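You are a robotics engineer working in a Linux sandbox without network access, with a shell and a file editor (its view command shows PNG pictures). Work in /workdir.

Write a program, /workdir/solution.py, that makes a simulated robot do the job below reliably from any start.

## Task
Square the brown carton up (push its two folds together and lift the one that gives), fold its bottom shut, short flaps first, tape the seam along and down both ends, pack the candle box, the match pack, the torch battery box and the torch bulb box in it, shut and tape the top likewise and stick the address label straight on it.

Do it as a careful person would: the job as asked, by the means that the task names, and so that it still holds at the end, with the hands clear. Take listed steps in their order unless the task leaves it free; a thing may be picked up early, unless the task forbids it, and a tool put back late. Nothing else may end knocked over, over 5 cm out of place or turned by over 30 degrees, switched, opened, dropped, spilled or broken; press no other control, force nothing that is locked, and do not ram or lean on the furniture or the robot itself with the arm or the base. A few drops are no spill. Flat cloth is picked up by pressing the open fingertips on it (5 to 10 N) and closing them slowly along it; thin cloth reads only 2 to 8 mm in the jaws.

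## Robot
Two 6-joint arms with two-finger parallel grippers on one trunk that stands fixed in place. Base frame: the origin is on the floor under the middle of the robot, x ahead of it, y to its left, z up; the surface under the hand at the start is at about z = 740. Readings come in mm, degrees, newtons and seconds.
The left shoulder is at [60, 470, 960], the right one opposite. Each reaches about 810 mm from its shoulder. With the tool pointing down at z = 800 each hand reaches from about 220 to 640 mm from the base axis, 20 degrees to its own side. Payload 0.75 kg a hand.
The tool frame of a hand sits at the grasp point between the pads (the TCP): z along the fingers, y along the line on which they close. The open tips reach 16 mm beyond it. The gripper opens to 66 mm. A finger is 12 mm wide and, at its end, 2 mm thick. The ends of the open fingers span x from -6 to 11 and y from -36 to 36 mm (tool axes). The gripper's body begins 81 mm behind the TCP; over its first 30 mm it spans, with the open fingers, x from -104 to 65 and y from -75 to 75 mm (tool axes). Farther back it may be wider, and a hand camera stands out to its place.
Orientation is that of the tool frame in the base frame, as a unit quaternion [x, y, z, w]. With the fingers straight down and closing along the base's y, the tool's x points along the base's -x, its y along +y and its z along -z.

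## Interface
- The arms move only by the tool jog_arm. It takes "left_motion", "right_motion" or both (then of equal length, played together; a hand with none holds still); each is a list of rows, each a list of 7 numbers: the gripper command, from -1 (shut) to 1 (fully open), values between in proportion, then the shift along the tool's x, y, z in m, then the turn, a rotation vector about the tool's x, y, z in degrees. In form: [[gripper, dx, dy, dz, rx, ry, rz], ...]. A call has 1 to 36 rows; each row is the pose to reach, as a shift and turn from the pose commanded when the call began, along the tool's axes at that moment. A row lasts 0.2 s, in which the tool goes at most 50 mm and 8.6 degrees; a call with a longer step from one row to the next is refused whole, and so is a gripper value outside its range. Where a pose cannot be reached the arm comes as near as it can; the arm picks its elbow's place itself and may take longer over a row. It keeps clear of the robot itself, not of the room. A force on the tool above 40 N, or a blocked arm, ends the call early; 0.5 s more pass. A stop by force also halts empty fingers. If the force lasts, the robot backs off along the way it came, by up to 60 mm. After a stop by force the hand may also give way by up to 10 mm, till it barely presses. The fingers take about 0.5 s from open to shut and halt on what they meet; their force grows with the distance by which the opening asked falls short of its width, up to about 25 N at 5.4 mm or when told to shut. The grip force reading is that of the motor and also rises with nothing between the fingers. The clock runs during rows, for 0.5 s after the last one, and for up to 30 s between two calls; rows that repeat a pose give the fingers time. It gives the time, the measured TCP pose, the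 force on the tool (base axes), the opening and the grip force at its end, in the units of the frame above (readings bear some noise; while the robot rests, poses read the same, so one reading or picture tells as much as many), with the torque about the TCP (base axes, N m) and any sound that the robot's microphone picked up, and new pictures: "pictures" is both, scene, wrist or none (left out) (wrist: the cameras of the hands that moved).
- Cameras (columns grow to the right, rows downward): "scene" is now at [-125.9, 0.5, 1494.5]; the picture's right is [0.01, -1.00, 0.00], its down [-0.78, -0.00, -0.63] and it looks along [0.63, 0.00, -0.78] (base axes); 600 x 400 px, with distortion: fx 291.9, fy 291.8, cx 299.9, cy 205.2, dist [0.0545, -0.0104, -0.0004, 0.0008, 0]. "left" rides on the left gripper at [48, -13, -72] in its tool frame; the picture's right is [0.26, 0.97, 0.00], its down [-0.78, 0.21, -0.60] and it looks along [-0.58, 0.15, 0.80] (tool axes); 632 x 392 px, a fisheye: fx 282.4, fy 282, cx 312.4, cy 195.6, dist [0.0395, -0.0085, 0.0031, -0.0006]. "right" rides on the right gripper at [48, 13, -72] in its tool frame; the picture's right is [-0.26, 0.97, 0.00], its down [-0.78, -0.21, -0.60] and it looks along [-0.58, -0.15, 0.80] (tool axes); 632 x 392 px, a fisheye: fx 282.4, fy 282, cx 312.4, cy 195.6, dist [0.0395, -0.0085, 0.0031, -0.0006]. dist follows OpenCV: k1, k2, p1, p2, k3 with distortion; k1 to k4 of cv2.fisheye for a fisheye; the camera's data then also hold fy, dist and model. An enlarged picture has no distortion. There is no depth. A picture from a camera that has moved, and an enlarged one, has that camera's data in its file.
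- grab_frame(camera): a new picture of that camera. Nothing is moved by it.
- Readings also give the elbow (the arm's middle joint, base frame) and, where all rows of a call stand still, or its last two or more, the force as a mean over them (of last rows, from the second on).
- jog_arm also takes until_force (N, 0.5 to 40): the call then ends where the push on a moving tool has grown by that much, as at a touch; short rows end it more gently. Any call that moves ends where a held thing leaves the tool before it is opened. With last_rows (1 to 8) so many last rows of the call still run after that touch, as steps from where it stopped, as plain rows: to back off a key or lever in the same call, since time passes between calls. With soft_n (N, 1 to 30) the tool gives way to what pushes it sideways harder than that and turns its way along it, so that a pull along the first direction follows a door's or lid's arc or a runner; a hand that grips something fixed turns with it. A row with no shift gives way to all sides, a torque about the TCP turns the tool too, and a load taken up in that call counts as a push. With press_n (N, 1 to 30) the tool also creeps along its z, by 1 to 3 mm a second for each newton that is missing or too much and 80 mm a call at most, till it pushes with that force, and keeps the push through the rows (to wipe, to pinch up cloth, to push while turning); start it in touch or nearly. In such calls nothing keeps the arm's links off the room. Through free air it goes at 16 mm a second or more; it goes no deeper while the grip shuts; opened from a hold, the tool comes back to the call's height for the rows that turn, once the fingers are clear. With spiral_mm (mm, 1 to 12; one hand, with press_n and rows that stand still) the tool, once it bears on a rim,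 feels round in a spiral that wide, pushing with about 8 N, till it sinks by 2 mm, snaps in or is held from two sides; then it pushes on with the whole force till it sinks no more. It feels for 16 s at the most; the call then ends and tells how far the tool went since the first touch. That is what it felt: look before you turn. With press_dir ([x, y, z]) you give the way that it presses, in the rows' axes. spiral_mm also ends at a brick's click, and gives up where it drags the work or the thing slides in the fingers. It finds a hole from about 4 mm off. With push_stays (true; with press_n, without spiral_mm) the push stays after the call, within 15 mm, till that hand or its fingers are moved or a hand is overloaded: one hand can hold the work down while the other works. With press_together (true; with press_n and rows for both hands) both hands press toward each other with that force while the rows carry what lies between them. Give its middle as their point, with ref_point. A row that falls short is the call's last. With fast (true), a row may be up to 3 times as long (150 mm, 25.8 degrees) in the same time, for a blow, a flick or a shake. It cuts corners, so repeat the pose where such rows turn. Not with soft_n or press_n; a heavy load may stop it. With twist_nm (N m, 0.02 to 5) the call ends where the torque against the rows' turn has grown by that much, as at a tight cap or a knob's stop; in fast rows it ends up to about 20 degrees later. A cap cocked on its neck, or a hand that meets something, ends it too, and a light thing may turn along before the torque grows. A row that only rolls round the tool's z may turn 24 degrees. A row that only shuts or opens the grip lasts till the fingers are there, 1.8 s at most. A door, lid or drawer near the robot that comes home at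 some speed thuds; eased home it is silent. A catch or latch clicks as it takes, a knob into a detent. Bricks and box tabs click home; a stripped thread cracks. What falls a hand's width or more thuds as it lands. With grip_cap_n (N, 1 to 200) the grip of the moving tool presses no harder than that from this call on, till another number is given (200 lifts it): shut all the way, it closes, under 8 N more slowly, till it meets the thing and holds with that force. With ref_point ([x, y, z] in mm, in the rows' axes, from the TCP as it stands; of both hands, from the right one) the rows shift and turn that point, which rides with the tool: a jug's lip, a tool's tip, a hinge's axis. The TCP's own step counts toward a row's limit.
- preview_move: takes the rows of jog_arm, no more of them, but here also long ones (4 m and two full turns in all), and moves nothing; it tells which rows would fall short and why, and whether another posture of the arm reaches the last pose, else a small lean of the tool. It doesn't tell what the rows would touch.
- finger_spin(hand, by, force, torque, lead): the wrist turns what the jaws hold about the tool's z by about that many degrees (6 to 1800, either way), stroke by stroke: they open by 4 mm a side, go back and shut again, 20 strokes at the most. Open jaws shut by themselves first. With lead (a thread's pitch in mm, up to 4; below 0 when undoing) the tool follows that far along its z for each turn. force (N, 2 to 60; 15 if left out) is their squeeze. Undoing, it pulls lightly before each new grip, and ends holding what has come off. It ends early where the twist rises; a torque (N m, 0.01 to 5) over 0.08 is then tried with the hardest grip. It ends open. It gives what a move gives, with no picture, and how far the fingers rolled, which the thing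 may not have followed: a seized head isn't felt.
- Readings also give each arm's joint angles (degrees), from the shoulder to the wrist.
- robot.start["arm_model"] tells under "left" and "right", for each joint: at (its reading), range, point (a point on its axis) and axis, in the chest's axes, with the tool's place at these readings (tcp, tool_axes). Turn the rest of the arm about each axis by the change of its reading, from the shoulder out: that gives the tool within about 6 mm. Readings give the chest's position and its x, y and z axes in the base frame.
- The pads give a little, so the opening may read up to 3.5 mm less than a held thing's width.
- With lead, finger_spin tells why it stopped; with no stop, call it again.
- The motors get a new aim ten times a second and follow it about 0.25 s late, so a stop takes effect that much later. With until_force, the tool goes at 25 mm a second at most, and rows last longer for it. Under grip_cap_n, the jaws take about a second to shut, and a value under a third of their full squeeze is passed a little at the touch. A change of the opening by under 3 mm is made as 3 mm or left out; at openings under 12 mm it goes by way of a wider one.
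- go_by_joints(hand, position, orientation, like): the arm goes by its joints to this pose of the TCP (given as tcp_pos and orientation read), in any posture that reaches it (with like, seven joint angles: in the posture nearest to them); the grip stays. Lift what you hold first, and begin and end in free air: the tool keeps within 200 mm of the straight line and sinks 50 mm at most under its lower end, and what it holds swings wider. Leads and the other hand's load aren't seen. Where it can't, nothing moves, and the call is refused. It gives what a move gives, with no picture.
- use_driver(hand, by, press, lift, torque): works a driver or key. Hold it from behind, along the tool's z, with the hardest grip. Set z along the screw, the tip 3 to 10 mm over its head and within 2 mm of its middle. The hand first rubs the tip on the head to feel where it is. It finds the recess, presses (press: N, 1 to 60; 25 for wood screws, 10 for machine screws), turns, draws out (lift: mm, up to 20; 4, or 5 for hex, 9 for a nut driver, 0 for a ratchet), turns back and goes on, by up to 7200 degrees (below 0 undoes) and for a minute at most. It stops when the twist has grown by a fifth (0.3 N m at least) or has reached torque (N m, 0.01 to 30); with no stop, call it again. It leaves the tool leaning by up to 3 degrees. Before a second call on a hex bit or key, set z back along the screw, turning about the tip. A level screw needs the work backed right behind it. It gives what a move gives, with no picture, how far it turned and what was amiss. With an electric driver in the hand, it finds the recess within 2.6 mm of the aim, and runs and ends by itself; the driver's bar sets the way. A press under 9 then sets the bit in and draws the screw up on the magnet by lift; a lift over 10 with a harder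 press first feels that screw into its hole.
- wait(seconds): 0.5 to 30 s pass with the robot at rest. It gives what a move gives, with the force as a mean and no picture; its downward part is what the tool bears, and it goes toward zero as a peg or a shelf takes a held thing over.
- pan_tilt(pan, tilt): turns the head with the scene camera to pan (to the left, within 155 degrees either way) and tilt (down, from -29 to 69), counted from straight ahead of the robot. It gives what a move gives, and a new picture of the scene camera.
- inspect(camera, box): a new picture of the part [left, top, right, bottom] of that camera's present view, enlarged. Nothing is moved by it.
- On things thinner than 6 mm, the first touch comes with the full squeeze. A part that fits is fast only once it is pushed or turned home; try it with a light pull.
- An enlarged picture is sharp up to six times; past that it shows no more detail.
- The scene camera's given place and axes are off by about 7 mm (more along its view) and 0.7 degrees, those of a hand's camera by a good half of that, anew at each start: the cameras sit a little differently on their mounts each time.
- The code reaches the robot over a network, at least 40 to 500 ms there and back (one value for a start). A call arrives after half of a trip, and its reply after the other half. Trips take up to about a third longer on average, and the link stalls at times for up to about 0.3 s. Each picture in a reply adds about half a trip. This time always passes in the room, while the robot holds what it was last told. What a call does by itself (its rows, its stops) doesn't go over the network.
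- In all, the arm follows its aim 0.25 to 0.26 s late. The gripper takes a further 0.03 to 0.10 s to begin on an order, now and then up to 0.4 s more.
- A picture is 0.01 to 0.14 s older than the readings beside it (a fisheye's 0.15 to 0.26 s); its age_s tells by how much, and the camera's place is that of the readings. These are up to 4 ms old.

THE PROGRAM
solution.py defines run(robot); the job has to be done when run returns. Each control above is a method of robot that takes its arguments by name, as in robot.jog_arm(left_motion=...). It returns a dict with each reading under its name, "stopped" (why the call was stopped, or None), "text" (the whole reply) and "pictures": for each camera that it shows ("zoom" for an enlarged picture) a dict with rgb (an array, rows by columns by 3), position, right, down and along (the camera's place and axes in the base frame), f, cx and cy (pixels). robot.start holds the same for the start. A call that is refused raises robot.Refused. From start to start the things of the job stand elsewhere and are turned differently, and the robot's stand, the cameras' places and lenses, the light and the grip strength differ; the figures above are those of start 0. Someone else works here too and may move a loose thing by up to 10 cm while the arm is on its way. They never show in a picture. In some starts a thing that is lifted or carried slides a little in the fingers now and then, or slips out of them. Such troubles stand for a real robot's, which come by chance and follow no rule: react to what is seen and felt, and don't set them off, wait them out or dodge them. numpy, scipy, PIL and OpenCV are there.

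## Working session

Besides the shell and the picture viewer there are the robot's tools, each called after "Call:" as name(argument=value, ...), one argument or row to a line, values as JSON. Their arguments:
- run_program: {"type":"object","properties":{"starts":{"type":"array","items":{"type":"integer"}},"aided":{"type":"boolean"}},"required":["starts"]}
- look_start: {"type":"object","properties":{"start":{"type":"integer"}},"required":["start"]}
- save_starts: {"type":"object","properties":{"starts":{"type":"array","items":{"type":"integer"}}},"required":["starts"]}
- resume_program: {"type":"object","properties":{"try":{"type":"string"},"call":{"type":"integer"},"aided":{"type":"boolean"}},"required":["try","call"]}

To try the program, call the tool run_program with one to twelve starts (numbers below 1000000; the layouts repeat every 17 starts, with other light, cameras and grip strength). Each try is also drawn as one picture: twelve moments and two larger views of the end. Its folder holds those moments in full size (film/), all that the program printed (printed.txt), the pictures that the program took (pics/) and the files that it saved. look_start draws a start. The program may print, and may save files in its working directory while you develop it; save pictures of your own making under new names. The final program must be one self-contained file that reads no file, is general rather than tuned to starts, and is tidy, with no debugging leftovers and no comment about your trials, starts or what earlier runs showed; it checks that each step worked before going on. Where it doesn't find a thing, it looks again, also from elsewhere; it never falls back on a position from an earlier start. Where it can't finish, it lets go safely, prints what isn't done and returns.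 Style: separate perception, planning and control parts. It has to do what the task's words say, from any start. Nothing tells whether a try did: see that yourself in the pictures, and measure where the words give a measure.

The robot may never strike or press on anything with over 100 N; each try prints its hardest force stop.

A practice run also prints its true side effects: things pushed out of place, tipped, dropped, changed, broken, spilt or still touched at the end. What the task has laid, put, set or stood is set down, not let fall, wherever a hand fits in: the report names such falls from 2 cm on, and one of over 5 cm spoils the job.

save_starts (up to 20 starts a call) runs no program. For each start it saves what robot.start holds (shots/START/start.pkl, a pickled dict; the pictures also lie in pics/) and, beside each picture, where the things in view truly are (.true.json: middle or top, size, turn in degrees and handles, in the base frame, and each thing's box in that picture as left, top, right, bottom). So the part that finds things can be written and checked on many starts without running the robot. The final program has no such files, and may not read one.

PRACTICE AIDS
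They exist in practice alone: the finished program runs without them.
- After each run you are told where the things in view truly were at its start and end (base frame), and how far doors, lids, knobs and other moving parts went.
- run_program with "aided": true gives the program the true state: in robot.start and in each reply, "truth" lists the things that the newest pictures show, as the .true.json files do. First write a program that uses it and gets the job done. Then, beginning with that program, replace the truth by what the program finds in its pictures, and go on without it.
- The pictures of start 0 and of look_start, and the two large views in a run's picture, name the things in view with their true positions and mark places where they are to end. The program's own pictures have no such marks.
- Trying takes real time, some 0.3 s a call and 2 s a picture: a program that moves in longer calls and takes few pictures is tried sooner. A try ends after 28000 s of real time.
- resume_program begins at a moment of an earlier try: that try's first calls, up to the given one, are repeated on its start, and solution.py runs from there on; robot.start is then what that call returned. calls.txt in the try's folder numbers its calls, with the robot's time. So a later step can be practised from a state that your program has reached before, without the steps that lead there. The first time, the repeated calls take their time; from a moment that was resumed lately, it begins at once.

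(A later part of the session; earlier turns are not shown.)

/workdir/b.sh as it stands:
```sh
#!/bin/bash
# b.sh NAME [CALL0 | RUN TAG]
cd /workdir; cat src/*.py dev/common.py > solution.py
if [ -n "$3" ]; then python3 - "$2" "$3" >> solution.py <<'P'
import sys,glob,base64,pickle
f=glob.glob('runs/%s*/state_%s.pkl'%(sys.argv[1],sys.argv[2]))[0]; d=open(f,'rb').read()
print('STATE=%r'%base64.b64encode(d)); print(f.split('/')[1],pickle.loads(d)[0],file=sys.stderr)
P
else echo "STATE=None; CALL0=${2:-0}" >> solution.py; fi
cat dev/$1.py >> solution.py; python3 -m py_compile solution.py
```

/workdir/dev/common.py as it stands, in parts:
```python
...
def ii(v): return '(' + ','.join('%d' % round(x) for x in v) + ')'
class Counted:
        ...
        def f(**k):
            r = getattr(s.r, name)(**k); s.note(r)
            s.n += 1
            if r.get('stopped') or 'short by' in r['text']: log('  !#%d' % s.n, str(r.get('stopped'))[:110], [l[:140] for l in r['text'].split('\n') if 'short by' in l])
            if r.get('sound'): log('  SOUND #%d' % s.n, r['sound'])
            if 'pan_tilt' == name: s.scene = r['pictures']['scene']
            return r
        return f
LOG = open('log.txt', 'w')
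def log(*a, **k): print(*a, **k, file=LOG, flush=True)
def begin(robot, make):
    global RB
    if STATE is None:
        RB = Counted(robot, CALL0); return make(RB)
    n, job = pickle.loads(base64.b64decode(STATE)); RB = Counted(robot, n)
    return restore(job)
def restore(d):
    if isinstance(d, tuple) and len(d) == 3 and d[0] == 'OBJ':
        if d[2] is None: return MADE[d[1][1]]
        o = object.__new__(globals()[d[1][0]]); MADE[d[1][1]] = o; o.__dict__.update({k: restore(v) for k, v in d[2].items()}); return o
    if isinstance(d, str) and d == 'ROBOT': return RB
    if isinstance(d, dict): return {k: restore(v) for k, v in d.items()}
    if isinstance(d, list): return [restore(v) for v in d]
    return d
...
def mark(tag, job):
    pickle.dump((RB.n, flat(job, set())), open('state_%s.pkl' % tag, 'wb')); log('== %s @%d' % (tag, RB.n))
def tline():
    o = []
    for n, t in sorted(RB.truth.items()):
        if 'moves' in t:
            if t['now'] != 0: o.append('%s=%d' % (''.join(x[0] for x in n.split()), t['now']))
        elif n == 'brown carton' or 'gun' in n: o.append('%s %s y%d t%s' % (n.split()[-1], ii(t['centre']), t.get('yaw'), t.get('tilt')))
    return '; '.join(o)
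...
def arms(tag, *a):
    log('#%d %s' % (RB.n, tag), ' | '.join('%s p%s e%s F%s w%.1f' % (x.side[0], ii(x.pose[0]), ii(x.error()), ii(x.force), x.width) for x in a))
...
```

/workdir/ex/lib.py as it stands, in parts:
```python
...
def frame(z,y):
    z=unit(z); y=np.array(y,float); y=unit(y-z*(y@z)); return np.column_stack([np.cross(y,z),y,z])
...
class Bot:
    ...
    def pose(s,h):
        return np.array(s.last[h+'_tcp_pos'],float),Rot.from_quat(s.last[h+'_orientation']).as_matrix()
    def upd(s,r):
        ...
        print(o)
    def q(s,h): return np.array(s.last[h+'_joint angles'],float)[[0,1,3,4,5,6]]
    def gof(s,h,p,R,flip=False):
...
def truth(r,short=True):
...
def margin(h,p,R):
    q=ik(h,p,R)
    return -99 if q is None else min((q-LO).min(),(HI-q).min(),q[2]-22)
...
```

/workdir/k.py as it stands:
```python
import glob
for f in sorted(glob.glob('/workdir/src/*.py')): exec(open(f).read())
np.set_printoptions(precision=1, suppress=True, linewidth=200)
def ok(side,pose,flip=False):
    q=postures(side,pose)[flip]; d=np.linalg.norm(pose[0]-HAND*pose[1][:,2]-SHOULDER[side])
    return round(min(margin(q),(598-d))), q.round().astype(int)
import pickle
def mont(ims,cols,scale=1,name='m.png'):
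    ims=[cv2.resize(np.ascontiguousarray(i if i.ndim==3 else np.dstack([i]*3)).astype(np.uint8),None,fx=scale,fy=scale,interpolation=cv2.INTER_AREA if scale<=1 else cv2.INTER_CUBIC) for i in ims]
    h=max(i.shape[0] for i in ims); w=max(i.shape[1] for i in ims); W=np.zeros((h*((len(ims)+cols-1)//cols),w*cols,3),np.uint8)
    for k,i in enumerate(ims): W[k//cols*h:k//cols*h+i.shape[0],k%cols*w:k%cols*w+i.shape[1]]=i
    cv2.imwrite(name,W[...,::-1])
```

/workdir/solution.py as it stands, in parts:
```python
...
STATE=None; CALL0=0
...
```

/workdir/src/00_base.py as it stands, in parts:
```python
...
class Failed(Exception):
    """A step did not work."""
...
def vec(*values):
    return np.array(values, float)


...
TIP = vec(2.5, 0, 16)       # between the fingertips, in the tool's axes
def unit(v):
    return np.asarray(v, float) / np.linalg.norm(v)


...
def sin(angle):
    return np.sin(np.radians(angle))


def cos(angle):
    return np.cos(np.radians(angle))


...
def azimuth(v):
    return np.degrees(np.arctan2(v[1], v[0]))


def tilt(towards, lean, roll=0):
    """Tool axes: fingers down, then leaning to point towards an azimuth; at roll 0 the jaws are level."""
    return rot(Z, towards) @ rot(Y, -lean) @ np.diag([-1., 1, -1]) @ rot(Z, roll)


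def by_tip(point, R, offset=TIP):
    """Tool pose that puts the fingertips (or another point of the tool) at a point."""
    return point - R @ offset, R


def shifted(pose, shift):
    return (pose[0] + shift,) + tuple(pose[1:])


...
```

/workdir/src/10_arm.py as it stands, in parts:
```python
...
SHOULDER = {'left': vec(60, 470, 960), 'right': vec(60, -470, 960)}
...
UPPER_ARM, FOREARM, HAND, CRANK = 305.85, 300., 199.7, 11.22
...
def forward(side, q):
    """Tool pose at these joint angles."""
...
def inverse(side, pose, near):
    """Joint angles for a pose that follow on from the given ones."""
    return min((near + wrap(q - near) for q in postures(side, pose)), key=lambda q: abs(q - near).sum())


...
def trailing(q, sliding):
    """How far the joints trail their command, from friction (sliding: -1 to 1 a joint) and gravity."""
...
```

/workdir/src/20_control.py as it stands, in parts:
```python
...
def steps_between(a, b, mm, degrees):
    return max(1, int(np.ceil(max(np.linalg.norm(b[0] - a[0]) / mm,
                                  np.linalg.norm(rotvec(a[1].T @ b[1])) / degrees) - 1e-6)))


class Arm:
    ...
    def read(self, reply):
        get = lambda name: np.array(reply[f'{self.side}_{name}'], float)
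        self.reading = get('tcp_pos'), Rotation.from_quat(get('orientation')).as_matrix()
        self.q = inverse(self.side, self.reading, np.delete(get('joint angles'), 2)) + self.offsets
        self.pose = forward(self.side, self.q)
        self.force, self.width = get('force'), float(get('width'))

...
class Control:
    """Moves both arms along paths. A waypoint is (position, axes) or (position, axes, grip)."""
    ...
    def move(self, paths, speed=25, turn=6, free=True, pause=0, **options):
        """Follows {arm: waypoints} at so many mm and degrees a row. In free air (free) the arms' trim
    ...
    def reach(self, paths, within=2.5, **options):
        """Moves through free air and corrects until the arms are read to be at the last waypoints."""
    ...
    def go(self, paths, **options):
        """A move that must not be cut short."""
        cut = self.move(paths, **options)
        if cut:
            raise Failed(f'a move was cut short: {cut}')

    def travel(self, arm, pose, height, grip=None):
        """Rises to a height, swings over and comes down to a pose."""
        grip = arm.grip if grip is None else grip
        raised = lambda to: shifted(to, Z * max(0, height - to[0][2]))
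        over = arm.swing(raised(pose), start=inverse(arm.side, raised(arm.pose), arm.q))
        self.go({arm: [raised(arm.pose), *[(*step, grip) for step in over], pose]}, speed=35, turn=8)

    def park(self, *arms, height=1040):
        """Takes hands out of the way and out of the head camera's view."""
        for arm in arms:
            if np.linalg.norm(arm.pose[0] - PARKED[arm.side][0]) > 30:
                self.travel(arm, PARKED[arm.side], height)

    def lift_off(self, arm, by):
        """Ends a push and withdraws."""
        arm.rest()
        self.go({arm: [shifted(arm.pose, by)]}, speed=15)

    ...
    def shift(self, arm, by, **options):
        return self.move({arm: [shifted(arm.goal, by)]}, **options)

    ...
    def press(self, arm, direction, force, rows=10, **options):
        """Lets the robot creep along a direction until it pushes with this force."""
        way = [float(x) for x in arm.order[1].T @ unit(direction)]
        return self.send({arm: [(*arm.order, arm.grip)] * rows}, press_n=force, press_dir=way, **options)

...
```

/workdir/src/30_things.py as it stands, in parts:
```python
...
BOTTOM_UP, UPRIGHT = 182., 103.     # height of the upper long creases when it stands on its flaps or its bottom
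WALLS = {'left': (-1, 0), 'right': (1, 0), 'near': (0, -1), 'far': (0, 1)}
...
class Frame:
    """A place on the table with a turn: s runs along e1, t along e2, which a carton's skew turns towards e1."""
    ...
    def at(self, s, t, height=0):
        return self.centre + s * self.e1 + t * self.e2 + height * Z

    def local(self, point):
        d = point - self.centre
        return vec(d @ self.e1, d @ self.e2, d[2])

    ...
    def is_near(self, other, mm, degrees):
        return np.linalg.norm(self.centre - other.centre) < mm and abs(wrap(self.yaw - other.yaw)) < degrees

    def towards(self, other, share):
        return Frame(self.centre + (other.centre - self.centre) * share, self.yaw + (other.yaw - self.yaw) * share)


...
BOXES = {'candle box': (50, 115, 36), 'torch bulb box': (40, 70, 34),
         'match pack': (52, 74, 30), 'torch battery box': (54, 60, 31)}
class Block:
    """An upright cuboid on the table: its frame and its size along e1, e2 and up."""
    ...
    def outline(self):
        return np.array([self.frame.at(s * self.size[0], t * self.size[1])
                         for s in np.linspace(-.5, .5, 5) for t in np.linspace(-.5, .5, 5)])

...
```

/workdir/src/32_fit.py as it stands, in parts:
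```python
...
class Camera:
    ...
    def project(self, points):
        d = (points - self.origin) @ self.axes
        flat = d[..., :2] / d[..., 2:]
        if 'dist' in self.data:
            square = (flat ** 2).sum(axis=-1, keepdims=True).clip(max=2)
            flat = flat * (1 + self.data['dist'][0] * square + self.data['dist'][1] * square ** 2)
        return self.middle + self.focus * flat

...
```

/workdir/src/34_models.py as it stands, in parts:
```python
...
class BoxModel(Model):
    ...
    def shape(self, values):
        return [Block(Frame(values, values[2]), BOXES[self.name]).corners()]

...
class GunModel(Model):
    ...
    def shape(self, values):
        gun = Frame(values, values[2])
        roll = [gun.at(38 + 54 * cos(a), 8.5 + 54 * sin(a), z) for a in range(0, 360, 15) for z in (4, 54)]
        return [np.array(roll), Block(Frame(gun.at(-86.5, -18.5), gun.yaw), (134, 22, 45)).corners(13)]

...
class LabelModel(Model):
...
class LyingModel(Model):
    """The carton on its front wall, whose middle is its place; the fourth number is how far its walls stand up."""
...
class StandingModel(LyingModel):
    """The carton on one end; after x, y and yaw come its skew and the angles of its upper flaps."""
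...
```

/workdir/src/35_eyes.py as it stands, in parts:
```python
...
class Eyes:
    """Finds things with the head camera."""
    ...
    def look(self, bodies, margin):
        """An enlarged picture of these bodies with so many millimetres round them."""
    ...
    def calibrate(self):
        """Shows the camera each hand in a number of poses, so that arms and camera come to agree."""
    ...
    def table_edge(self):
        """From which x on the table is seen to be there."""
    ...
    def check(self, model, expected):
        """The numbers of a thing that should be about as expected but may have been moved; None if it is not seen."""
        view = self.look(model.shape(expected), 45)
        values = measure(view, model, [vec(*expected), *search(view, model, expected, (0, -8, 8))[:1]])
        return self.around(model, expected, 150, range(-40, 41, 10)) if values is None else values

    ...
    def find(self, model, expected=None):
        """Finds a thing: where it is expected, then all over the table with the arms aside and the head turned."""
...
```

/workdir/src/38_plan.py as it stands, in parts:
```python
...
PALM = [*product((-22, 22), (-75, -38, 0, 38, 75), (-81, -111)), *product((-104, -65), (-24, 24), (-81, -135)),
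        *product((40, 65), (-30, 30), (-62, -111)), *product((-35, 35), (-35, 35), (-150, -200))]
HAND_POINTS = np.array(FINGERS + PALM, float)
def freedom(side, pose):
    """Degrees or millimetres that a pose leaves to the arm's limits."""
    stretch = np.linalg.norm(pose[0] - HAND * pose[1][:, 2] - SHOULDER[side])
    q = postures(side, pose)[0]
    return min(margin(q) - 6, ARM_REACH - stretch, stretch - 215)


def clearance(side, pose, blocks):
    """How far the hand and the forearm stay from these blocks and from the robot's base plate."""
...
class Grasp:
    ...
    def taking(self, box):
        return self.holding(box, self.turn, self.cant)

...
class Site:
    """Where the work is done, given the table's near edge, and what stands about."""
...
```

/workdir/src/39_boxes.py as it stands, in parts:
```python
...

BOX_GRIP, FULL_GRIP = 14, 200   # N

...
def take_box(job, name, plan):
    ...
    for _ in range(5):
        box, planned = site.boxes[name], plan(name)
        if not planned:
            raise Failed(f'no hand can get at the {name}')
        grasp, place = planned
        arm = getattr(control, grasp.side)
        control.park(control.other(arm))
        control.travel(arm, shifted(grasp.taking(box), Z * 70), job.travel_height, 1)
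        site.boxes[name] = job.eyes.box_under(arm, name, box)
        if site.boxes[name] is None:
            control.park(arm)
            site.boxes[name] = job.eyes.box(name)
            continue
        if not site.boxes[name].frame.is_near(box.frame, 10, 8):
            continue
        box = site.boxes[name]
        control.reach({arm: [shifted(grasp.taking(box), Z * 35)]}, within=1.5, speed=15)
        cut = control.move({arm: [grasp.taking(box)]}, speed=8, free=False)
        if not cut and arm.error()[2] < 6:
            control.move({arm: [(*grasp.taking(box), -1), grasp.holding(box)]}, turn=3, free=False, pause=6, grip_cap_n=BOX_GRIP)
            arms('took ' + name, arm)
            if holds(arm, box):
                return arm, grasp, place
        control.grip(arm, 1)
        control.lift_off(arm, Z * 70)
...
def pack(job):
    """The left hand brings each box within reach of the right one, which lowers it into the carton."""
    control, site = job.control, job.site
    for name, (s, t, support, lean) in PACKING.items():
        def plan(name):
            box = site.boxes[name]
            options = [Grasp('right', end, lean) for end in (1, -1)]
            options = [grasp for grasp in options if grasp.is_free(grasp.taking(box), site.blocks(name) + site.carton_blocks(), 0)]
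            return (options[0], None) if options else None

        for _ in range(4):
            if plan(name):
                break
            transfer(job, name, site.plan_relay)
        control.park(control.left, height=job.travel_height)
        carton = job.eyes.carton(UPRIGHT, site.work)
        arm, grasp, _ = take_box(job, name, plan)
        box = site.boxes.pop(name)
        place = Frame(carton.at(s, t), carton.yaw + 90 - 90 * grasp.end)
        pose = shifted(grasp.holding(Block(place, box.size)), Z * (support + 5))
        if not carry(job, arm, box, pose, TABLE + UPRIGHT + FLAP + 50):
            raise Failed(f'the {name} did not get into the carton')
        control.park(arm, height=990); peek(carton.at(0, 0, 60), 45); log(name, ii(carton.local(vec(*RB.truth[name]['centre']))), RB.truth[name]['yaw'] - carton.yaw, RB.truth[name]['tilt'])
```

```bash
cd /workdir; python3 - <<'P'
s=open('src/39_boxes.py').read()
s=s.replace('''BOX_GRIP, FULL_GRIP''','''class Job:
    """The robot, and where the things were last seen."""

    def __init__(self, control):
        self.control = control
        control.park(control.right, control.left)
        self.eyes = Eyes(control)
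        self.eyes.calibrate()
        self.gun, self.label = self.see(GunModel()), self.see(LabelModel())
        self.site = Site(self.eyes.table_edge(), Block(Frame(self.label.at(0, 14), self.label.yaw), (122, 146, 76)))
        for name in BOXES:
            self.see_box(name)
        self.carton, self.opening = None, 2.        # how far the walls of the lying carton stand up
        self.height, self.flaps = None, None        # of the standing carton: its upper creases and flaps
        self.travel_height = 900

    def see(self, model, expected=None):
        values = self.eyes.find(model, expected and (*expected.centre[:2], expected.yaw))
        return Frame(values, values[2])

    def see_box(self, name):
        known = self.site.boxes.get(name)
        self.site.boxes[name] = Block(self.see(BoxModel(name, self.gun), known and known.frame), BOXES[name])
        return self.site.boxes[name]

    def see_lying(self, model):
        values = self.eyes.find(model, self.carton and (*self.carton.centre[:2], self.carton.yaw, self.opening))
        self.carton, self.opening = Frame(values, values[2]), values[3]
        return self.carton

    def see_standing(self, skew_play=8, **flaps):
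        """Looks at the standing carton; flaps names those that have been bent since, with their angles."""
        carton = self.carton
        self.flaps.update(flaps)
        model = StandingModel(self.height, [skew_play] + [10 if angle < 70 else 1 for angle in self.flaps.values()])
        values = self.eyes.find(model, (*carton.centre[:2], carton.yaw, carton.skew, *self.flaps.values()))
        self.carton, self.flaps = Frame(values, *values[2:4]), dict(zip(WALLS, values[4:]))
        return self.carton


BOX_GRIP, FULL_GRIP''',1)
s=s.replace('''        site.boxes[name] = job.eyes.box_under(arm, name, box)
        if site.boxes[name] is None:
            control.park(arm)
            site.boxes[name] = job.eyes.box(name)
            continue
        if not site.boxes[name].frame.is_near(box.frame, 10, 8):
            continue
        box = site.boxes[name]
''','''        if not job.see_box(name).frame.is_near(box.frame, 10, 8):
            continue
        box = site.boxes[name]
        control.travel(arm, shifted(grasp.taking(box), Z * 70), job.travel_height, 1)
''').replace("site.boxes[name] = job.eyes.box(name)","job.see_box(name)").replace("job.eyes.carton(UPRIGHT, site.work)","job.see_standing(1)")
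open('src/39_boxes.py','w').write(s)
s=open('src/20_control.py').read()
s=s.replace('''        """Rises to a height, swings over and comes down to a pose."""
        grip = arm.grip if grip is None else grip
''','''        """Rises to a height, swings over and comes down to a pose, unless the hand is about there."""
        grip = arm.grip if grip is None else grip
        if steps_between(arm.pose, pose, 25, 15) == 1:
            return self.go({arm: [(*pose[:2], grip)]})
''').replace("*[(*step, grip) for step in over], pose]}, speed=35, turn=8)","*[(*step, grip) for step in over], pose[:2]]}, speed=35, turn=8)").replace("        self.go({arm: [raised(arm.pose), *[","        return self.go({arm: [raised(arm.pose), *[")
open('src/20_control.py','w').write(s)
P
cat > src/40_square.py <<'P'


LOWER_TIP = vec(3.5, -33, 16)       # of the open hand that is rolled by a quarter turn
FINGER_SIDE = vec(13, 0, -8)


def drag_blank(job):
    """Slides the flat carton under the fingertips to where both hands can work on it."""
    control, target, flat = job.control, job.site.blank, LyingModel(play=.5)
    for _ in range(7):
        blank = job.see_lying(flat)
        if blank.is_near(target, 18, 7):
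            return

        def hand(arm, s):
            point = blank.at(s, 0, 40)
            return by_tip(point, tilt(azimuth(point - SHOULDER[arm.side]), 45 if arm is control.left else 15))

        spots, to = {control.right: 200, control.left: -75}, target
        if freedom('left', hand(control.left, -75)) < 10:
            spots, to = {control.right: 80}, Frame(target.centre, blank.yaw)
        for arm, s in spots.items():
            control.travel(arm, hand(arm, s), job.travel_height, -1)
        if not job.see_lying(flat).is_near(blank, 12, 5):
            continue
        for arm, s in spots.items():
            control.travel(arm, hand(arm, s), job.travel_height)
            control.shift(arm, Z * -18)
            control.press(arm, -Z, 3)
            arm.push = Z * -6, TIP
        way = [blank.towards(to, k) for k in np.linspace(0, 1, 6)]
        control.move({arm: [shifted(arm.goal, frame.at(s, 0) - blank.at(s, 0)) for frame in way]
                      for arm, s in spots.items()}, speed=8, free=False); arms('dragged', *spots)
        for arm in spots:
            control.lift_off(arm, Z * 110)
        job.carton = to
    raise Failed('the flat carton could not be slid into place')


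def upper_corner(carton, opening, radius=160):
    """The fold that rises as the lying carton opens."""
    return carton.at(115 + radius * cos(opening), 0, 2 + radius * sin(opening))


def open_blank(job):
    """Pushes the right fold towards the left one, which the left fingers stop, and lifts it as it gives."""
    control, left, right, flat = job.control, job.control.left, job.control.right, LyingModel(play=.5)

    def stop(height):
        return by_tip(job.carton.at(-127, 0, height), tilt(job.carton.yaw, 47), (8, 0, 16))

    def lifter(point, lean):
        return by_tip(point, tilt(job.carton.yaw + 180, lean, 90), LOWER_TIP)

    for _ in range(2):
        blank = job.carton
        control.travel(right, lifter(blank.at(288, 0, 45), 25), job.travel_height, 1)
        control.travel(left, stop(45), job.travel_height, 1)
        if not job.see_lying(flat).is_near(blank, 15, 6):
            return False
    blank = job.carton
    control.reach({left: [stop(14)], right: [lifter(blank.at(288, 0, 12), 25)]}, speed=12)
    control.press(left, -Z, 3)
    control.press(right, -Z, 2); log('down', left.point((8, 0, 16)), right.point(LOWER_TIP))
    control.shift(right, blank.e1 * -45, speed=5, free=False); arms('push', left, right); log(blank.local(right.point(LOWER_TIP)))
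    control.shift(right, blank.e1 * -20 + Z * 14, speed=5, free=False); arms('lift', left, right); log(blank.local(right.point(LOWER_TIP)))
    for _ in range(8):
        values = job.eyes.check(LyingModel(), (*blank.centre[:2], blank.yaw, 12))
        if values is not None and values[3] > 12:
            break
        if control.shift(right, blank.e1 * -10 + Z * 4, speed=3, free=False):
            return False
        arms('more', left, right); log(blank.local(right.point(LOWER_TIP)))
    else:
        return False
    job.carton = blank = Frame(values, values[2])
    control.go({right: [lifter(upper_corner(blank, opening) - Z * below, lean)
                        for opening, lean, below in ((45, 35, 8), (60, 45, 10), (70, 45, 12), (80, 45, 14))]},
               speed=8, free=False); arms('arc', left, right); peek(blank.at(80, 0, 70), 66)
    control.go({right: [lifter(upper_corner(blank, opening, radius) - Z * 4, 45)
                        for opening, radius in ((60, 160), (45, 160), (30, 160), (27, 220))]}, speed=10, free=False)
    job.opening = 28
    job.see_lying(LyingModel())
    return job.opening > 15


def overbend(job):
    """Pushes the walls over beyond upright, so that they spring back to square."""
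    control, left, right, carton = job.control, job.control.left, job.control.right, job.carton

    def hand(opening, radius):
        return by_tip(upper_corner(carton, opening, radius), tilt(carton.yaw, 35), FINGER_SIDE)

    def reached():
        s, _, z = carton.local(right.point(FINGER_SIDE))
        return np.degrees(np.arctan2(z - 2, s - 115))

    def press_on(opening, force):
        """Moves on along the arc while pressing on the wall, which keeps the carton from sliding."""
        start = reached()
        inward = upper_corner(carton, 0, 0) - upper_corner(carton, (start + opening) / 2)
        right.goal = right.pose
        control.shift(right, upper_corner(carton, opening) - upper_corner(carton, start), speed=4, free=False, pause=3,
                      press_n=force, press_dir=[float(x) for x in right.order[1].T @ unit(inward)])
        arms('arc %d' % reached(), left, right); peek(carton.at(30, 0, 70), 66)

    near = shifted(hand(job.opening, 162), carton.e1 * 20)
    control.travel(right, near, near[0][2] + 100, 1)
    control.go({right: [hand(opening, 156) for opening in np.linspace(job.opening, 62, 4)]}, speed=6, free=False); arms('arc %d' % reached(), left, right); peek(carton.at(30, 0, 70), 66)
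    press_on(78, 6)
    press_on(88, 10)
    control.press(right, -Z, 12, 4, push_stays=True)
    control.lift_off(left, Z * 30 - carton.e1 * 20)
    control.go({left: [shifted(left.pose, Z * 170 - carton.e1 * 150)]})
    press_on(108, 10)
    start, start_pose = upper_corner(carton, reached()), right.pose

    def onward(*places):
        return [shifted(start_pose, upper_corner(carton, *place) - start) for place in places]

    control.move({right: onward((120, 158), (130, 158), (138, 158))}, speed=6, free=False); arms('arc %d' % reached(), right); peek(carton.at(30, 0, 70), 66)
    control.go({right: onward((125, 164), (110, 170), (90, 178), (75, 230))}, speed=10, free=False)
    job.opening = 85
    control.park(right, left)
    job.see_lying(LyingModel())
P
cat >> dev/common.py <<'P'
SEEN = [0]
def seen(view, model, values, outline, stray):
    im = np.uint8(np.clip(view.rgb * 118, 0, 255)); w, n = view.outline(model.shape(values))
    if len(n):
        for p in w @ view.project(np.vstack(model.shape(values))): cv2.circle(im, tuple(np.int32(p * 16)), 16, (255, 0, 255), -1, shift=4)
    cv2.imwrite('s%04d.jpg' % RB.n, im[..., ::-1])
    t = RB.truth.get({'tape gun': 'red tape gun', 'carton': 'brown carton'}.get(model.name, model.name))
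    log('   #%d see %s %s q%.2f %.2f' % (RB.n, model.name, ii(values), outline, stray), '|', tline() if model.name == 'carton' else t and '%s %s t%s' % (ii(t['centre']), t['yaw'], t['tilt']))
def peek(p, half=55, tag=''):
    v = JOB().eyes.look([np.array([p])], half * 2.9); cv2.imwrite('s%04d.jpg' % RB.n, np.uint8(np.clip(v.rgb * 118, 0, 255))[..., ::-1]); log('   #%d [%s]' % (RB.n, tag), tline())
def JOB(): return THE_JOB
def play(robot, *steps):
    global THE_JOB
    THE_JOB = job = begin(robot, lambda r: Job(Control(r)))
    if STATE is None: mark('surveyed', job); log('edge', job.site.edge)
    for step in steps: step(job); mark(step.__name__, job)
P
cat > v.sh <<'P'
#!/bin/bash
# [R=run] [N= W=] v.sh COLS SCALE K [SKIP]: log + montage of the last K own pictures of the last run
cd /workdir; d=$(ls -d runs/${R}* | tail -1); cut -c1-${W:-190} $d/log.txt | tail -${N:-60}
[ -n "$1" ] && python3 - $1 $2 $(ls $d/s*.jpg | head -n -${4:-0} | tail -$3) <<'E'
import sys,cv2
exec(open('k.py').read())
mont([cv2.putText(cv2.imread(f),f[-8:-4],(4,24),0,.8,(0,255,255),2)[...,::-1] for f in sys.argv[3:]],int(sys.argv[1]),float(sys.argv[2]))
E
P
sed -i '/^FOLDS/d' src/*.py
cat > dev/m.py <<'P'
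@guarded
def run(robot): play(robot, STEPS)
P
cat > s.sh <<'P'
#!/bin/bash
# s.sh "step,step" [RUN TAG]
cd /workdir; printf '@guarded\ndef run(robot): play(robot, %s)\n' "$1" > dev/m.py; ./b.sh m $2 $3
P
chmod +x s.sh; ./s.sh "clear_work_place, drag_blank, open_blank, overbend"
```

```text
(no output)
```

Call:
run_program(
  starts=[7],
  aided=true,
)

```text
start 7: the program ran to its end; ended at 10 s after 4 calls; force stops 0; side effects: none; picture: runs/076_start7/film.png
truly, at the start (base frame, mm): brown carton middle [330.0, -265.0, 742.0], turned -90.0 degrees; candle box middle [289.0, 45.0, 758.0], turned -2.0 degrees; brown carton inside top [285.0, -265.0, 823.0], turned -90.0 degrees; match pack middle [525.0, -58.0, 755.0], turned 92.0 degrees; torch battery box middle [397.0, 58.0, 755.0], turned -83.0 degrees; torch bulb box middle [463.0, 220.0, 757.0], turned -5.0 degrees; address label middle [541.0, 89.0, 815.0], turned -95.0 degrees; brown carton left wall middle [330.0, -230.0, 748.0], turned to 2.0 degrees (shut 90.0, open 0.0); brown carton left top flap middle [417.0, -231.0, 748.0], turned to 0.0 degrees (shut 90.0, open 0.0); brown carton left bottom flap middle [243.0, -230.0, 748.0], turned to 0.0 degrees (shut 90.0, open 0.0); brown carton front top flap middle [421.0, -266.0, 742.0], turned to 0.0 degrees (shut 90.0, open 0.0); brown carton front bottom flap middle [238.0, -265.0, 742.0], turned to 0.0 degrees (shut 90.0, open 0.0); label feeder middle [566.0, 87.0, 777.0], turned -95.0 degrees; brown carton back wall middle [328.0, -425.0, 751.0], turned to 178.0 degrees (shut 90.0, open 0.0); brown carton back top flap middle [420.0, -426.0, 751.0], turned to 0.0 degrees (shut 90.0, open 0.0); brown carton back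 bottom flap middle [237.0, -425.0, 751.0], turned to 0.0 degrees (shut 90.0, open 0.0)
truly, at the end (base frame, mm): brown carton middle [330.0, -265.0, 742.0], turned -90.0 degrees; candle box middle [289.0, 45.0, 758.0], turned -2.0 degrees; brown carton inside top [285.0, -265.0, 823.0], turned -90.0 degrees; match pack middle [525.0, -58.0, 755.0], turned 92.0 degrees; torch battery box middle [397.0, 58.0, 755.0], turned -83.0 degrees; torch bulb box middle [463.0, 220.0, 757.0], turned -5.0 degrees; address label middle [541.0, 89.0, 815.0], turned -95.0 degrees; brown carton back wall middle [328.0, -425.0, 751.0], turned to 178.0 degrees (shut 90.0, open 0.0); brown carton back top flap middle [420.0, -426.0, 751.0], turned to 0.0 degrees (shut 90.0, open 0.0); red tape gun middle [442.0, -627.0, 769.0], turned -6.0 degrees; brown carton back bottom flap middle [237.0, -425.0, 751.0], turned to 0.0 degrees (shut 90.0, open 0.0); brown carton front top flap middle [421.0, -266.0, 742.0], turned to 0.0 degrees (shut 90.0, open 0.0); brown carton front bottom flap middle [238.0, -265.0, 742.0], turned to 0.0 degrees (shut 90.0, open 0.0); brown carton left wall middle [330.0, -230.0, 748.0], turned to 2.0 degrees (shut 90.0, open 0.0); brown carton left top flap middle [417.0, -231.0, 748.0], turned to 0.0 degrees (shut 90.0, open 0.0); brown carton left bottom flap middle [243.0, -230.0, 748.0], turned to 0.0 degrees (shut 90.0, open 0.0)
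truly, parts that move: brown carton left wall turns from 90 (shut) to 0 (open) degrees: 2 at the start, 2 to 2 on the way, 2 at the end; brown carton left top flap turns from 90 (shut) to 0 (open) degrees: 0 at the start, 0 to 0 on the way, 0 at the end; brown carton left bottom flap turns from 90 (shut) to 0 (open) degrees: 0 at the start, 0 to 0 on the way, 0 at the end; brown carton front top flap turns from 90 (shut) to 0 (open) degrees: 0 at the start, 0 to 0 on the way, 0 at the end; brown carton front bottom flap turns from 90 (shut) to 0 (open) degrees: 0 at the start, 0 to 0 on the way, 0 at the end; brown carton back wall turns from 90 (shut) to 0 (open) degrees: 178 at the start, 178 to 178 on the way, 178 at the end; brown carton back top flap turns from 90 (shut) to 0 (open) degrees: 0 at the start, 0 to 0 on the way, 0 at the end; brown carton back bottom flap turns from 90 (shut) to 0 (open) degrees: 0 at the start, 0 to 0 on the way, 0 at the end
```

```bash
cd /workdir; N=90 ./v.sh 5 .48 25
```

```text
lf.look([TABLE_TOP], 0)
  File "solution.py", line 821, in look
    return View(self.control.call('inspect', camera='scene', box=box)['pictures']['zoom'], self.mount, self.white)
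                ~~~~~~~~~~~~~~~~~^^^^^^^^^^^^^^^^^^^^^^^^^^^^^^^^^^^^
  File "solution.py", line 234, in call
    self.left.read(reply)
    ~~~~~~~~~~~~~~^^^^^^^
  File "solution.py", line 173, in read
    self.reading = get('tcp_pos'), Rotation.from_quat(get('orientation')).as_matrix()
                   ~~~^^^^^^^^^^^
  File "solution.py", line 172, in <lambda>
    get = lambda name: np.array(reply[f'{self.side}_{name}'], float)
                                ~~~~~^^^^^^^^^^^^^^^^^^^^^^^
KeyError: 'left_tcp_pos'
ls: cannot access 'runs/076_start7/s*.jpg': No such file or directory
Traceback (most recent call last):
  File "<stdin>", line 3, in <module>
  File "<string>", line 10, in mont
ValueError: max() iterable argument is empty
```

```bash
cd /workdir; sed -i "s/self.control.call('inspect', camera='scene', box=box)/self.control.robot.inspect(camera='scene', box=box)/" src/35_eyes.py
cat > dry.py <<'P'
# kinematic dry run: python3 dry.py RUN TAG step,step [edge]
import sys,os
exec(open('k.py').read()); STATE=None
src=open('dev/common.py').read().replace("open('log.txt', 'w')","open('/dev/null','w')"); exec(src)
class Fake:
    def __init__(s,job): s.p={a.side:a.reading for a in(job.control.left,job.control.right)}; s.c={a.side:a.order for a in(job.control.left,job.control.right)}; s.q={a.side:a.q for a in(job.control.left,job.control.right)}; s.w={'left':66,'right':66}; s.n=0
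    def jog_arm(s,**k):
        import traceback; s.n+=1
        where='>'.join('%s:%d'%(f.name,f.lineno) for f in traceback.extract_stack()[1:] if f.name not in('jog_arm','call','send','move','go'))
        worst={}
        N=len(k.get('left_motion') or k.get('right_motion'))
        c0=dict(s.c)
        for i in range(N):
          for side in s.p:
            rows=k.get(side+'_motion')
            if not rows: continue
            r=rows[i]; p0,R0=c0[side]; pose=(p0+R0@np.array(r[1:4])*1000,R0@Rotation.from_rotvec(r[4:],degrees=True).as_matrix()); s.c[side]=pose
            q=inverse(side,pose,s.q[side]); jump=abs(q-s.q[side]).max(); s.q[side]=q; s.p[side]=forward(side,q-trailing(q,0)); s.w[side]=max(3,33*(r[0]+1))
            w=pose[0]-HAND*pose[1][:,2]-SHOULDER[side]
            for name,v,lim in(('margin',margin(q),3),('stretch',600-np.linalg.norm(w),0),('inner',np.hypot(*w[:2]),190),('plate',clearance(side,s.p[side],[]),8),('floor',(s.p[side][0]+np.array(PALM)@s.p[side][1].T)[:,2].min()-740,10),('jump',-jump,-35)):
                if v<min(lim,worst.get((side,name),(99e9,))[0]): worst[side,name]=(round(v),q.round().astype(int))
          H=[s.p[x][0]+HAND_POINTS@s.p[x][1].T for x in s.p]; d=np.linalg.norm(H[0][16:,None]-H[1][None,16:],axis=2).min()
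          if d<min(50,worst.get('hands',99e9)): worst['hands']=round(d)
        if worst: print('  ',where,worst)
        if 'press_n' in k:
            for side in s.p:
                if k.get(side+'_motion'): s.c[side]=s.p[side]
        r={'stopped':None,'text':''}
        for side in s.p: r.update({side+'_tcp_pos':s.p[side][0],side+'_orientation':Rotation.from_matrix(s.p[side][1]).as_quat(),side+'_joint angles':np.insert(s.q[side],2,0),side+'_force':(0,0,0),side+'_width':s.w[side]})
        return r
RB=None; n,job=pickle.load(open(glob.glob('runs/%s*/state_%s.pkl'%(sys.argv[1],sys.argv[2]))[0],'rb')); job=restore(job); RB=job.control.robot=Fake(job)
import collections; RB.truth=collections.defaultdict(lambda:dict(centre=(0,0,0),yaw=0,tilt=0))
peek=lambda *a,**k:0; holds=lambda *a:True
exec(open('dry_mocks.py').read())
if len(sys.argv)>4: exec(sys.argv[4])
for step in sys.argv[3].split(','): print(step,globals()[step](job),RB.n)
P
cat > dry_mocks.py <<'P'
Eyes.find=Eyes.check=lambda s,m,e=None:vec(*(m.usual if e is None else e))
Control.creep=lambda s,arm,d,limit,*a,**k:(s.shift(arm,d*limit/2,free=False),True)[1]
P
./s.sh "clear_work_place, drag_blank, open_blank, overbend"
```

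```text
(no output)
```

Call:
run_program(
  starts=[7],
  aided=true,
)

```text
start 7: the program ran to its end; ended at 657 s after 341 calls; force stops 0; side effects: none; picture: runs/077_start7/film.png
truly, at the start (base frame, mm): brown carton middle [330.0, -265.0, 742.0], turned -90.0 degrees; candle box middle [289.0, 45.0, 758.0], turned -2.0 degrees; brown carton inside top [285.0, -265.0, 823.0], turned -90.0 degrees; match pack middle [525.0, -58.0, 755.0], turned 92.0 degrees; torch battery box middle [397.0, 58.0, 755.0], turned -83.0 degrees; torch bulb box middle [463.0, 220.0, 757.0], turned -5.0 degrees; address label middle [541.0, 89.0, 815.0], turned -95.0 degrees; brown carton left wall middle [330.0, -230.0, 748.0], turned to 2.0 degrees (shut 90.0, open 0.0); brown carton left top flap middle [417.0, -231.0, 748.0], turned to 0.0 degrees (shut 90.0, open 0.0); brown carton left bottom flap middle [243.0, -230.0, 748.0], turned to 0.0 degrees (shut 90.0, open 0.0); brown carton front top flap middle [421.0, -266.0, 742.0], turned to 0.0 degrees (shut 90.0, open 0.0); brown carton front bottom flap middle [238.0, -265.0, 742.0], turned to 0.0 degrees (shut 90.0, open 0.0); label feeder middle [566.0, 87.0, 777.0], turned -95.0 degrees; brown carton back wall middle [328.0, -425.0, 751.0], turned to 178.0 degrees (shut 90.0, open 0.0); brown carton back top flap middle [420.0, -426.0, 751.0], turned to 0.0 degrees (shut 90.0, open 0.0); brown carton back bottom flap middle [237.0, -425.0, 751.0], turned to 0.0 degrees (shut 90.0, open 0.0)
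truly, at the end (base frame, mm): brown carton middle [330.0, -265.0, 742.0], turned -90.0 degrees; candle box middle [289.0, 45.0, 758.0], turned -2.0 degrees; brown carton inside top [285.0, -265.0, 823.0], turned -90.0 degrees; match pack middle [525.0, -58.0, 755.0], turned 92.0 degrees; torch battery box middle [397.0, 58.0, 755.0], turned -83.0 degrees; torch bulb box middle [453.0, 243.0, 757.0], turned 60.0 degrees; address label middle [541.0, 89.0, 815.0], turned -95.0 degrees; label feeder middle [566.0, 87.0, 777.0], turned -95.0 degrees; brown carton back wall middle [328.0, -425.0, 751.0], turned to 178.0 degrees (shut 90.0, open 0.0); brown carton back top flap middle [420.0, -426.0, 751.0], turned to 0.0 degrees (shut 90.0, open 0.0); red tape gun middle [442.0, -627.0, 769.0], turned -6.0 degrees; brown carton back bottom flap middle [237.0, -425.0, 751.0], turned to 0.0 degrees (shut 90.0, open 0.0); brown carton front top flap middle [421.0, -266.0, 742.0], turned to 0.0 degrees (shut 90.0, open 0.0); brown carton front bottom flap middle [238.0, -265.0, 742.0], turned to 0.0 degrees (shut 90.0, open 0.0); brown carton left wall middle [330.0, -230.0, 748.0], turned to 2.0 degrees (shut 90.0, open 0.0); brown carton left top flap middle [417.0, -231.0, 748.0], turned to 0.0 degrees (shut 90.0, open 0.0)
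truly, parts that move: brown carton left wall turns from 90 (shut) to 0 (open) degrees: 2 at the start, 2 to 2 on the way, 2 at the end; brown carton left top flap turns from 90 (shut) to 0 (open) degrees: 0 at the start, 0 to 0 on the way, 0 at the end; brown carton left bottom flap turns from 90 (shut) to 0 (open) degrees: 0 at the start, 0 to 0 on the way, 0 at the end; brown carton front top flap turns from 90 (shut) to 0 (open) degrees: 0 at the start, 0 to 0 on the way, 0 at the end; brown carton front bottom flap turns from 90 (shut) to 0 (open) degrees: 0 at the start, 0 to 0 on the way, 0 at the end; brown carton back wall turns from 90 (shut) to 0 (open) degrees: 178 at the start, 178 to 178 on the way, 178 at the end; brown carton back top flap turns from 90 (shut) to 0 (open) degrees: 0 at the start, 0 to 0 on the way, 0 at the end; brown carton back bottom flap turns from 90 (shut) to 0 (open) degrees: 0 at the start, 0 to 0 on the way, 0 at the end
```

```bash
cd /workdir; N=90 ./v.sh 5 .48 25
```

```text
   #59 see match pack (526,-60,-89) q0.83 0.03 | (525,-58,755) 92.0 t0
   #62 see torch battery box (398,56,-83) q0.99 0.01 | (397,58,755) -83.0 t0
== surveyed @62
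edge 223.0
   #64 see torch bulb box (465,218,-5) q0.88 0.11 | (463,220,757) -5.0 t0
   #66 see torch bulb box (465,218,-5) q0.88 0.11 | (463,220,757) -5.0 t0
   #70 see torch bulb box (465,218,-6) q1.00 0.06 | (463,220,757) -5.0 t0
   #74 see torch bulb box (463,219,-6) q1.00 0.07 | (463,220,757) -5.0 t0
   #79 see torch bulb box (466,218,-5) q1.00 0.05 | (463,220,757) -5.0 t0
#85 took torch bulb box l p(465,218,765) e(-1,0,-1) F(1,0,4) w38.6
#89 set l p(454,240,768) e(0,-1,1) F(2,-1,3) w38.6
   #93 see torch bulb box (453,240,60) q0.90 0.08 | (452,242,757) 60.0 t0
   #95 see torch bulb box (453,240,60) q0.90 0.07 | (452,242,757) 60.0 t0
   #99 see torch bulb box (453,240,60) q1.00 0.05 | (452,242,757) 60.0 t0
#103 took torch bulb box l p(453,242,765) e(0,2,-1) F(-1,0,4) w38.6
#107 set l p(454,241,767) e(0,0,0) F(1,-1,4) w38.6
   #111 see torch bulb box (456,240,60) q0.88 0.08 | (454,241,757) 60.0 t0
   #113 see torch bulb box (456,240,60) q0.88 0.07 | (454,241,757) 60.0 t0
   #117 see torch bulb box (456,240,60) q1.00 0.05 | (454,241,757) 60.0 t0
#124 took torch bulb box l p(459,242,768) e(3,2,2) F(-5,3,5) w38.7
#130 set l p(453,241,768) e(-2,1,1) F(-2,2,9) w38.7
   #134 see torch bulb box (451,242,60) q0.90 0.08 | (449,243,757) 60.0 t0
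   #136 see torch bulb box (451,242,60) q0.90 0.08 | (449,243,757) 60.0 t0
   #140 see torch bulb box (451,242,60) q1.00 0.05 | (449,243,757) 60.0 t0
#144 took torch bulb box l p(449,244,764) e(-2,2,-2) F(1,-1,5) w38.6
#148 set l p(454,240,768) e(-1,0,1) F(2,-2,4) w38.6
   #152 see torch bulb box (457,238,60) q0.88 0.08 | (455,240,757) 60.0 t0
   #154 see torch bulb box (457,238,60) q0.88 0.08 | (455,240,757) 60.0 t0
   #158 see torch bulb box (457,238,60) q1.00 0.05 | (455,240,757) 60.0 t0
#163 took torch bulb box l p(455,238,766) e(-2,-1,0) F(-4,3,6) w38.6
#167 set l p(454,242,766) e(0,2,-1) F(2,-1,4) w38.6
   #171 see torch bulb box (456,241,60) q0.87 0.07 | (454,243,757) 61.0 t0
   #173 see torch bulb box (456,241,61) q0.87 0.07 | (454,243,757) 61.0 t0
   #177 see torch bulb box (456,241,61) q1.00 0.05 | (454,243,757) 61.0 t0
#181 took torch bulb box l p(456,242,765) e(1,0,-1) F(2,-1,3) w38.6
#185 set l p(454,239,766) e(-1,-1,-1) F(2,-2,4) w38.6
   #189 see torch bulb box (454,239,60) q0.88 0.08 | (452,241,757) 60.0 t0
   #191 see torch bulb box (454,239,60) q0.88 0.08 | (452,241,757) 60.0 t0
   #195 see torch bulb box (454,239,60) q1.00 0.05 | (452,241,757) 60.0 t0
#200 took torch bulb box l p(453,239,766) e(-1,0,0) F(2,-1,7) w38.6
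#204 set l p(455,242,767) e(0,1,-1) F(1,-1,5) w38.6
   #208 see torch bulb box (456,241,60) q0.86 0.07 | (454,243,757) 60.0 t0
   #210 see torch bulb box (456,241,59) q0.86 0.07 | (454,243,757) 60.0 t0
   #214 see torch bulb box (456,241,60) q1.00 0.05 | (454,243,757) 60.0 t0
#218 took torch bulb box l p(455,242,766) e(0,1,-1) F(1,-1,5) w38.7
#223 set l p(453,241,766) e(-2,1,-1) F(1,0,4) w38.7
   #227 see torch bulb box (454,240,60) q0.88 0.09 | (452,242,757) 60.0 t0
   #229 see torch bulb box (454,240,60) q0.89 0.08 | (452,242,757) 60.0 t0
   #233 see torch bulb box (454,240,60) q1.00 0.05 | (452,242,757) 60.0 t0
#238 took torch bulb box l p(452,240,765) e(-2,-1,-1) F(-1,0,4) w38.7
#242 set l p(456,241,767) e(1,1,0) F(2,-1,3) w38.7
   #246 see torch bulb box (457,240,61) q0.85 0.07 | (455,242,757) 61.0 t0
   #248 see torch bulb box (457,240,61) q0.85 0.07 | (455,242,757) 61.0 t0
   #252 see torch bulb box (457,240,61) q1.00 0.05 | (455,242,757) 61.0 t0
#257 took torch bulb box l p(455,241,765) e(-1,1,-1) F(-1,-1,3) w38.6
#262 set l p(454,242,767) e(0,1,0) F(0,0,3) w38.6
   #266 see torch bulb box (455,241,60) q0.87 0.08 | (454,243,757) 60.0 t0
   #268 see torch bulb box (455,241,60) q0.87 0.08 | (454,243,757) 60.0 t0
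   #272 see torch bulb box (455,241,60) q1.00 0.05 | (454,243,757) 60.0 t0
#276 took torch bulb box l p(454,242,762) e(-1,0,-4) F(1,1,1) w38.7
#281 set l p(454,240,768) e(-1,0,0) F(-1,1,3) w38.7
   #285 see torch bulb box (455,239,59) q0.90 0.08 | (454,241,757) 59.0 t0
   #287 see torch bulb box (455,239,59) q0.90 0.08 | (454,241,757) 59.0 t0
   #291 see torch bulb box (455,239,59) q1.00 0.05 | (454,241,757) 59.0 t0
#296 took torch bulb box l p(454,239,765) e(-1,-1,-1) F(-3,2,4) w38.6
#303 set l p(454,240,766) e(-1,0,-1) F(3,0,4) w38.6
   #307 see torch bulb box (455,240,60) q0.88 0.08 | (453,241,757) 60.0 t0
   #309 see torch bulb box (455,240,60) q0.88 0.08 | (453,241,757) 60.0 t0
   #313 see torch bulb box (454,240,60) q1.00 0.05 | (453,241,757) 60.0 t0
#317 took torch bulb box l p(454,240,766) e(0,0,-1) F(1,0,3) w38.6
#321 set l p(454,243,766) e(-1,3,-1) F(1,0,4) w38.6
   #325 see torch bulb box (454,242,60) q0.88 0.08 | (452,244,757) 61.0 t0
   #327 see torch bulb box (454,242,60) q0.88 0.08 | (452,244,757) 61.0 t0
   #331 see torch bulb box (454,242,60) q1.00 0.05 | (452,244,757) 61.0 t0
#335 took torch bulb box l p(453,243,766) e(0,1,0) F(-2,1,4) w38.6
#339 set l p(454,242,768) e(-1,1,0) F(0,0,3) w38.6
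Traceback (most recent call last):
  File "solution.py", line 1511, in run
    try: f(robot)
         ~^^^^^^^
  File "solution.py", line 1549, in run
    def run(robot): play(robot, clear_work_place, drag_blank, open_blank, overbend)
                    ~~~~^^^^^^^^^^^^^^^^^^^^^^^^^^^^^^^^^^^^^^^^^^^^^^^^^^^^^^^^^^^
  File "solution.py", line 1546, in play
    for step in steps: step(job); mark(step.__name__, job)
                       ~~~~^^^^^
  File "solution.py", line 1125, in clear_work_place
    raise Failed('the work place could not be cleared')
<run_path>.Failed: the work place could not be cleared
```

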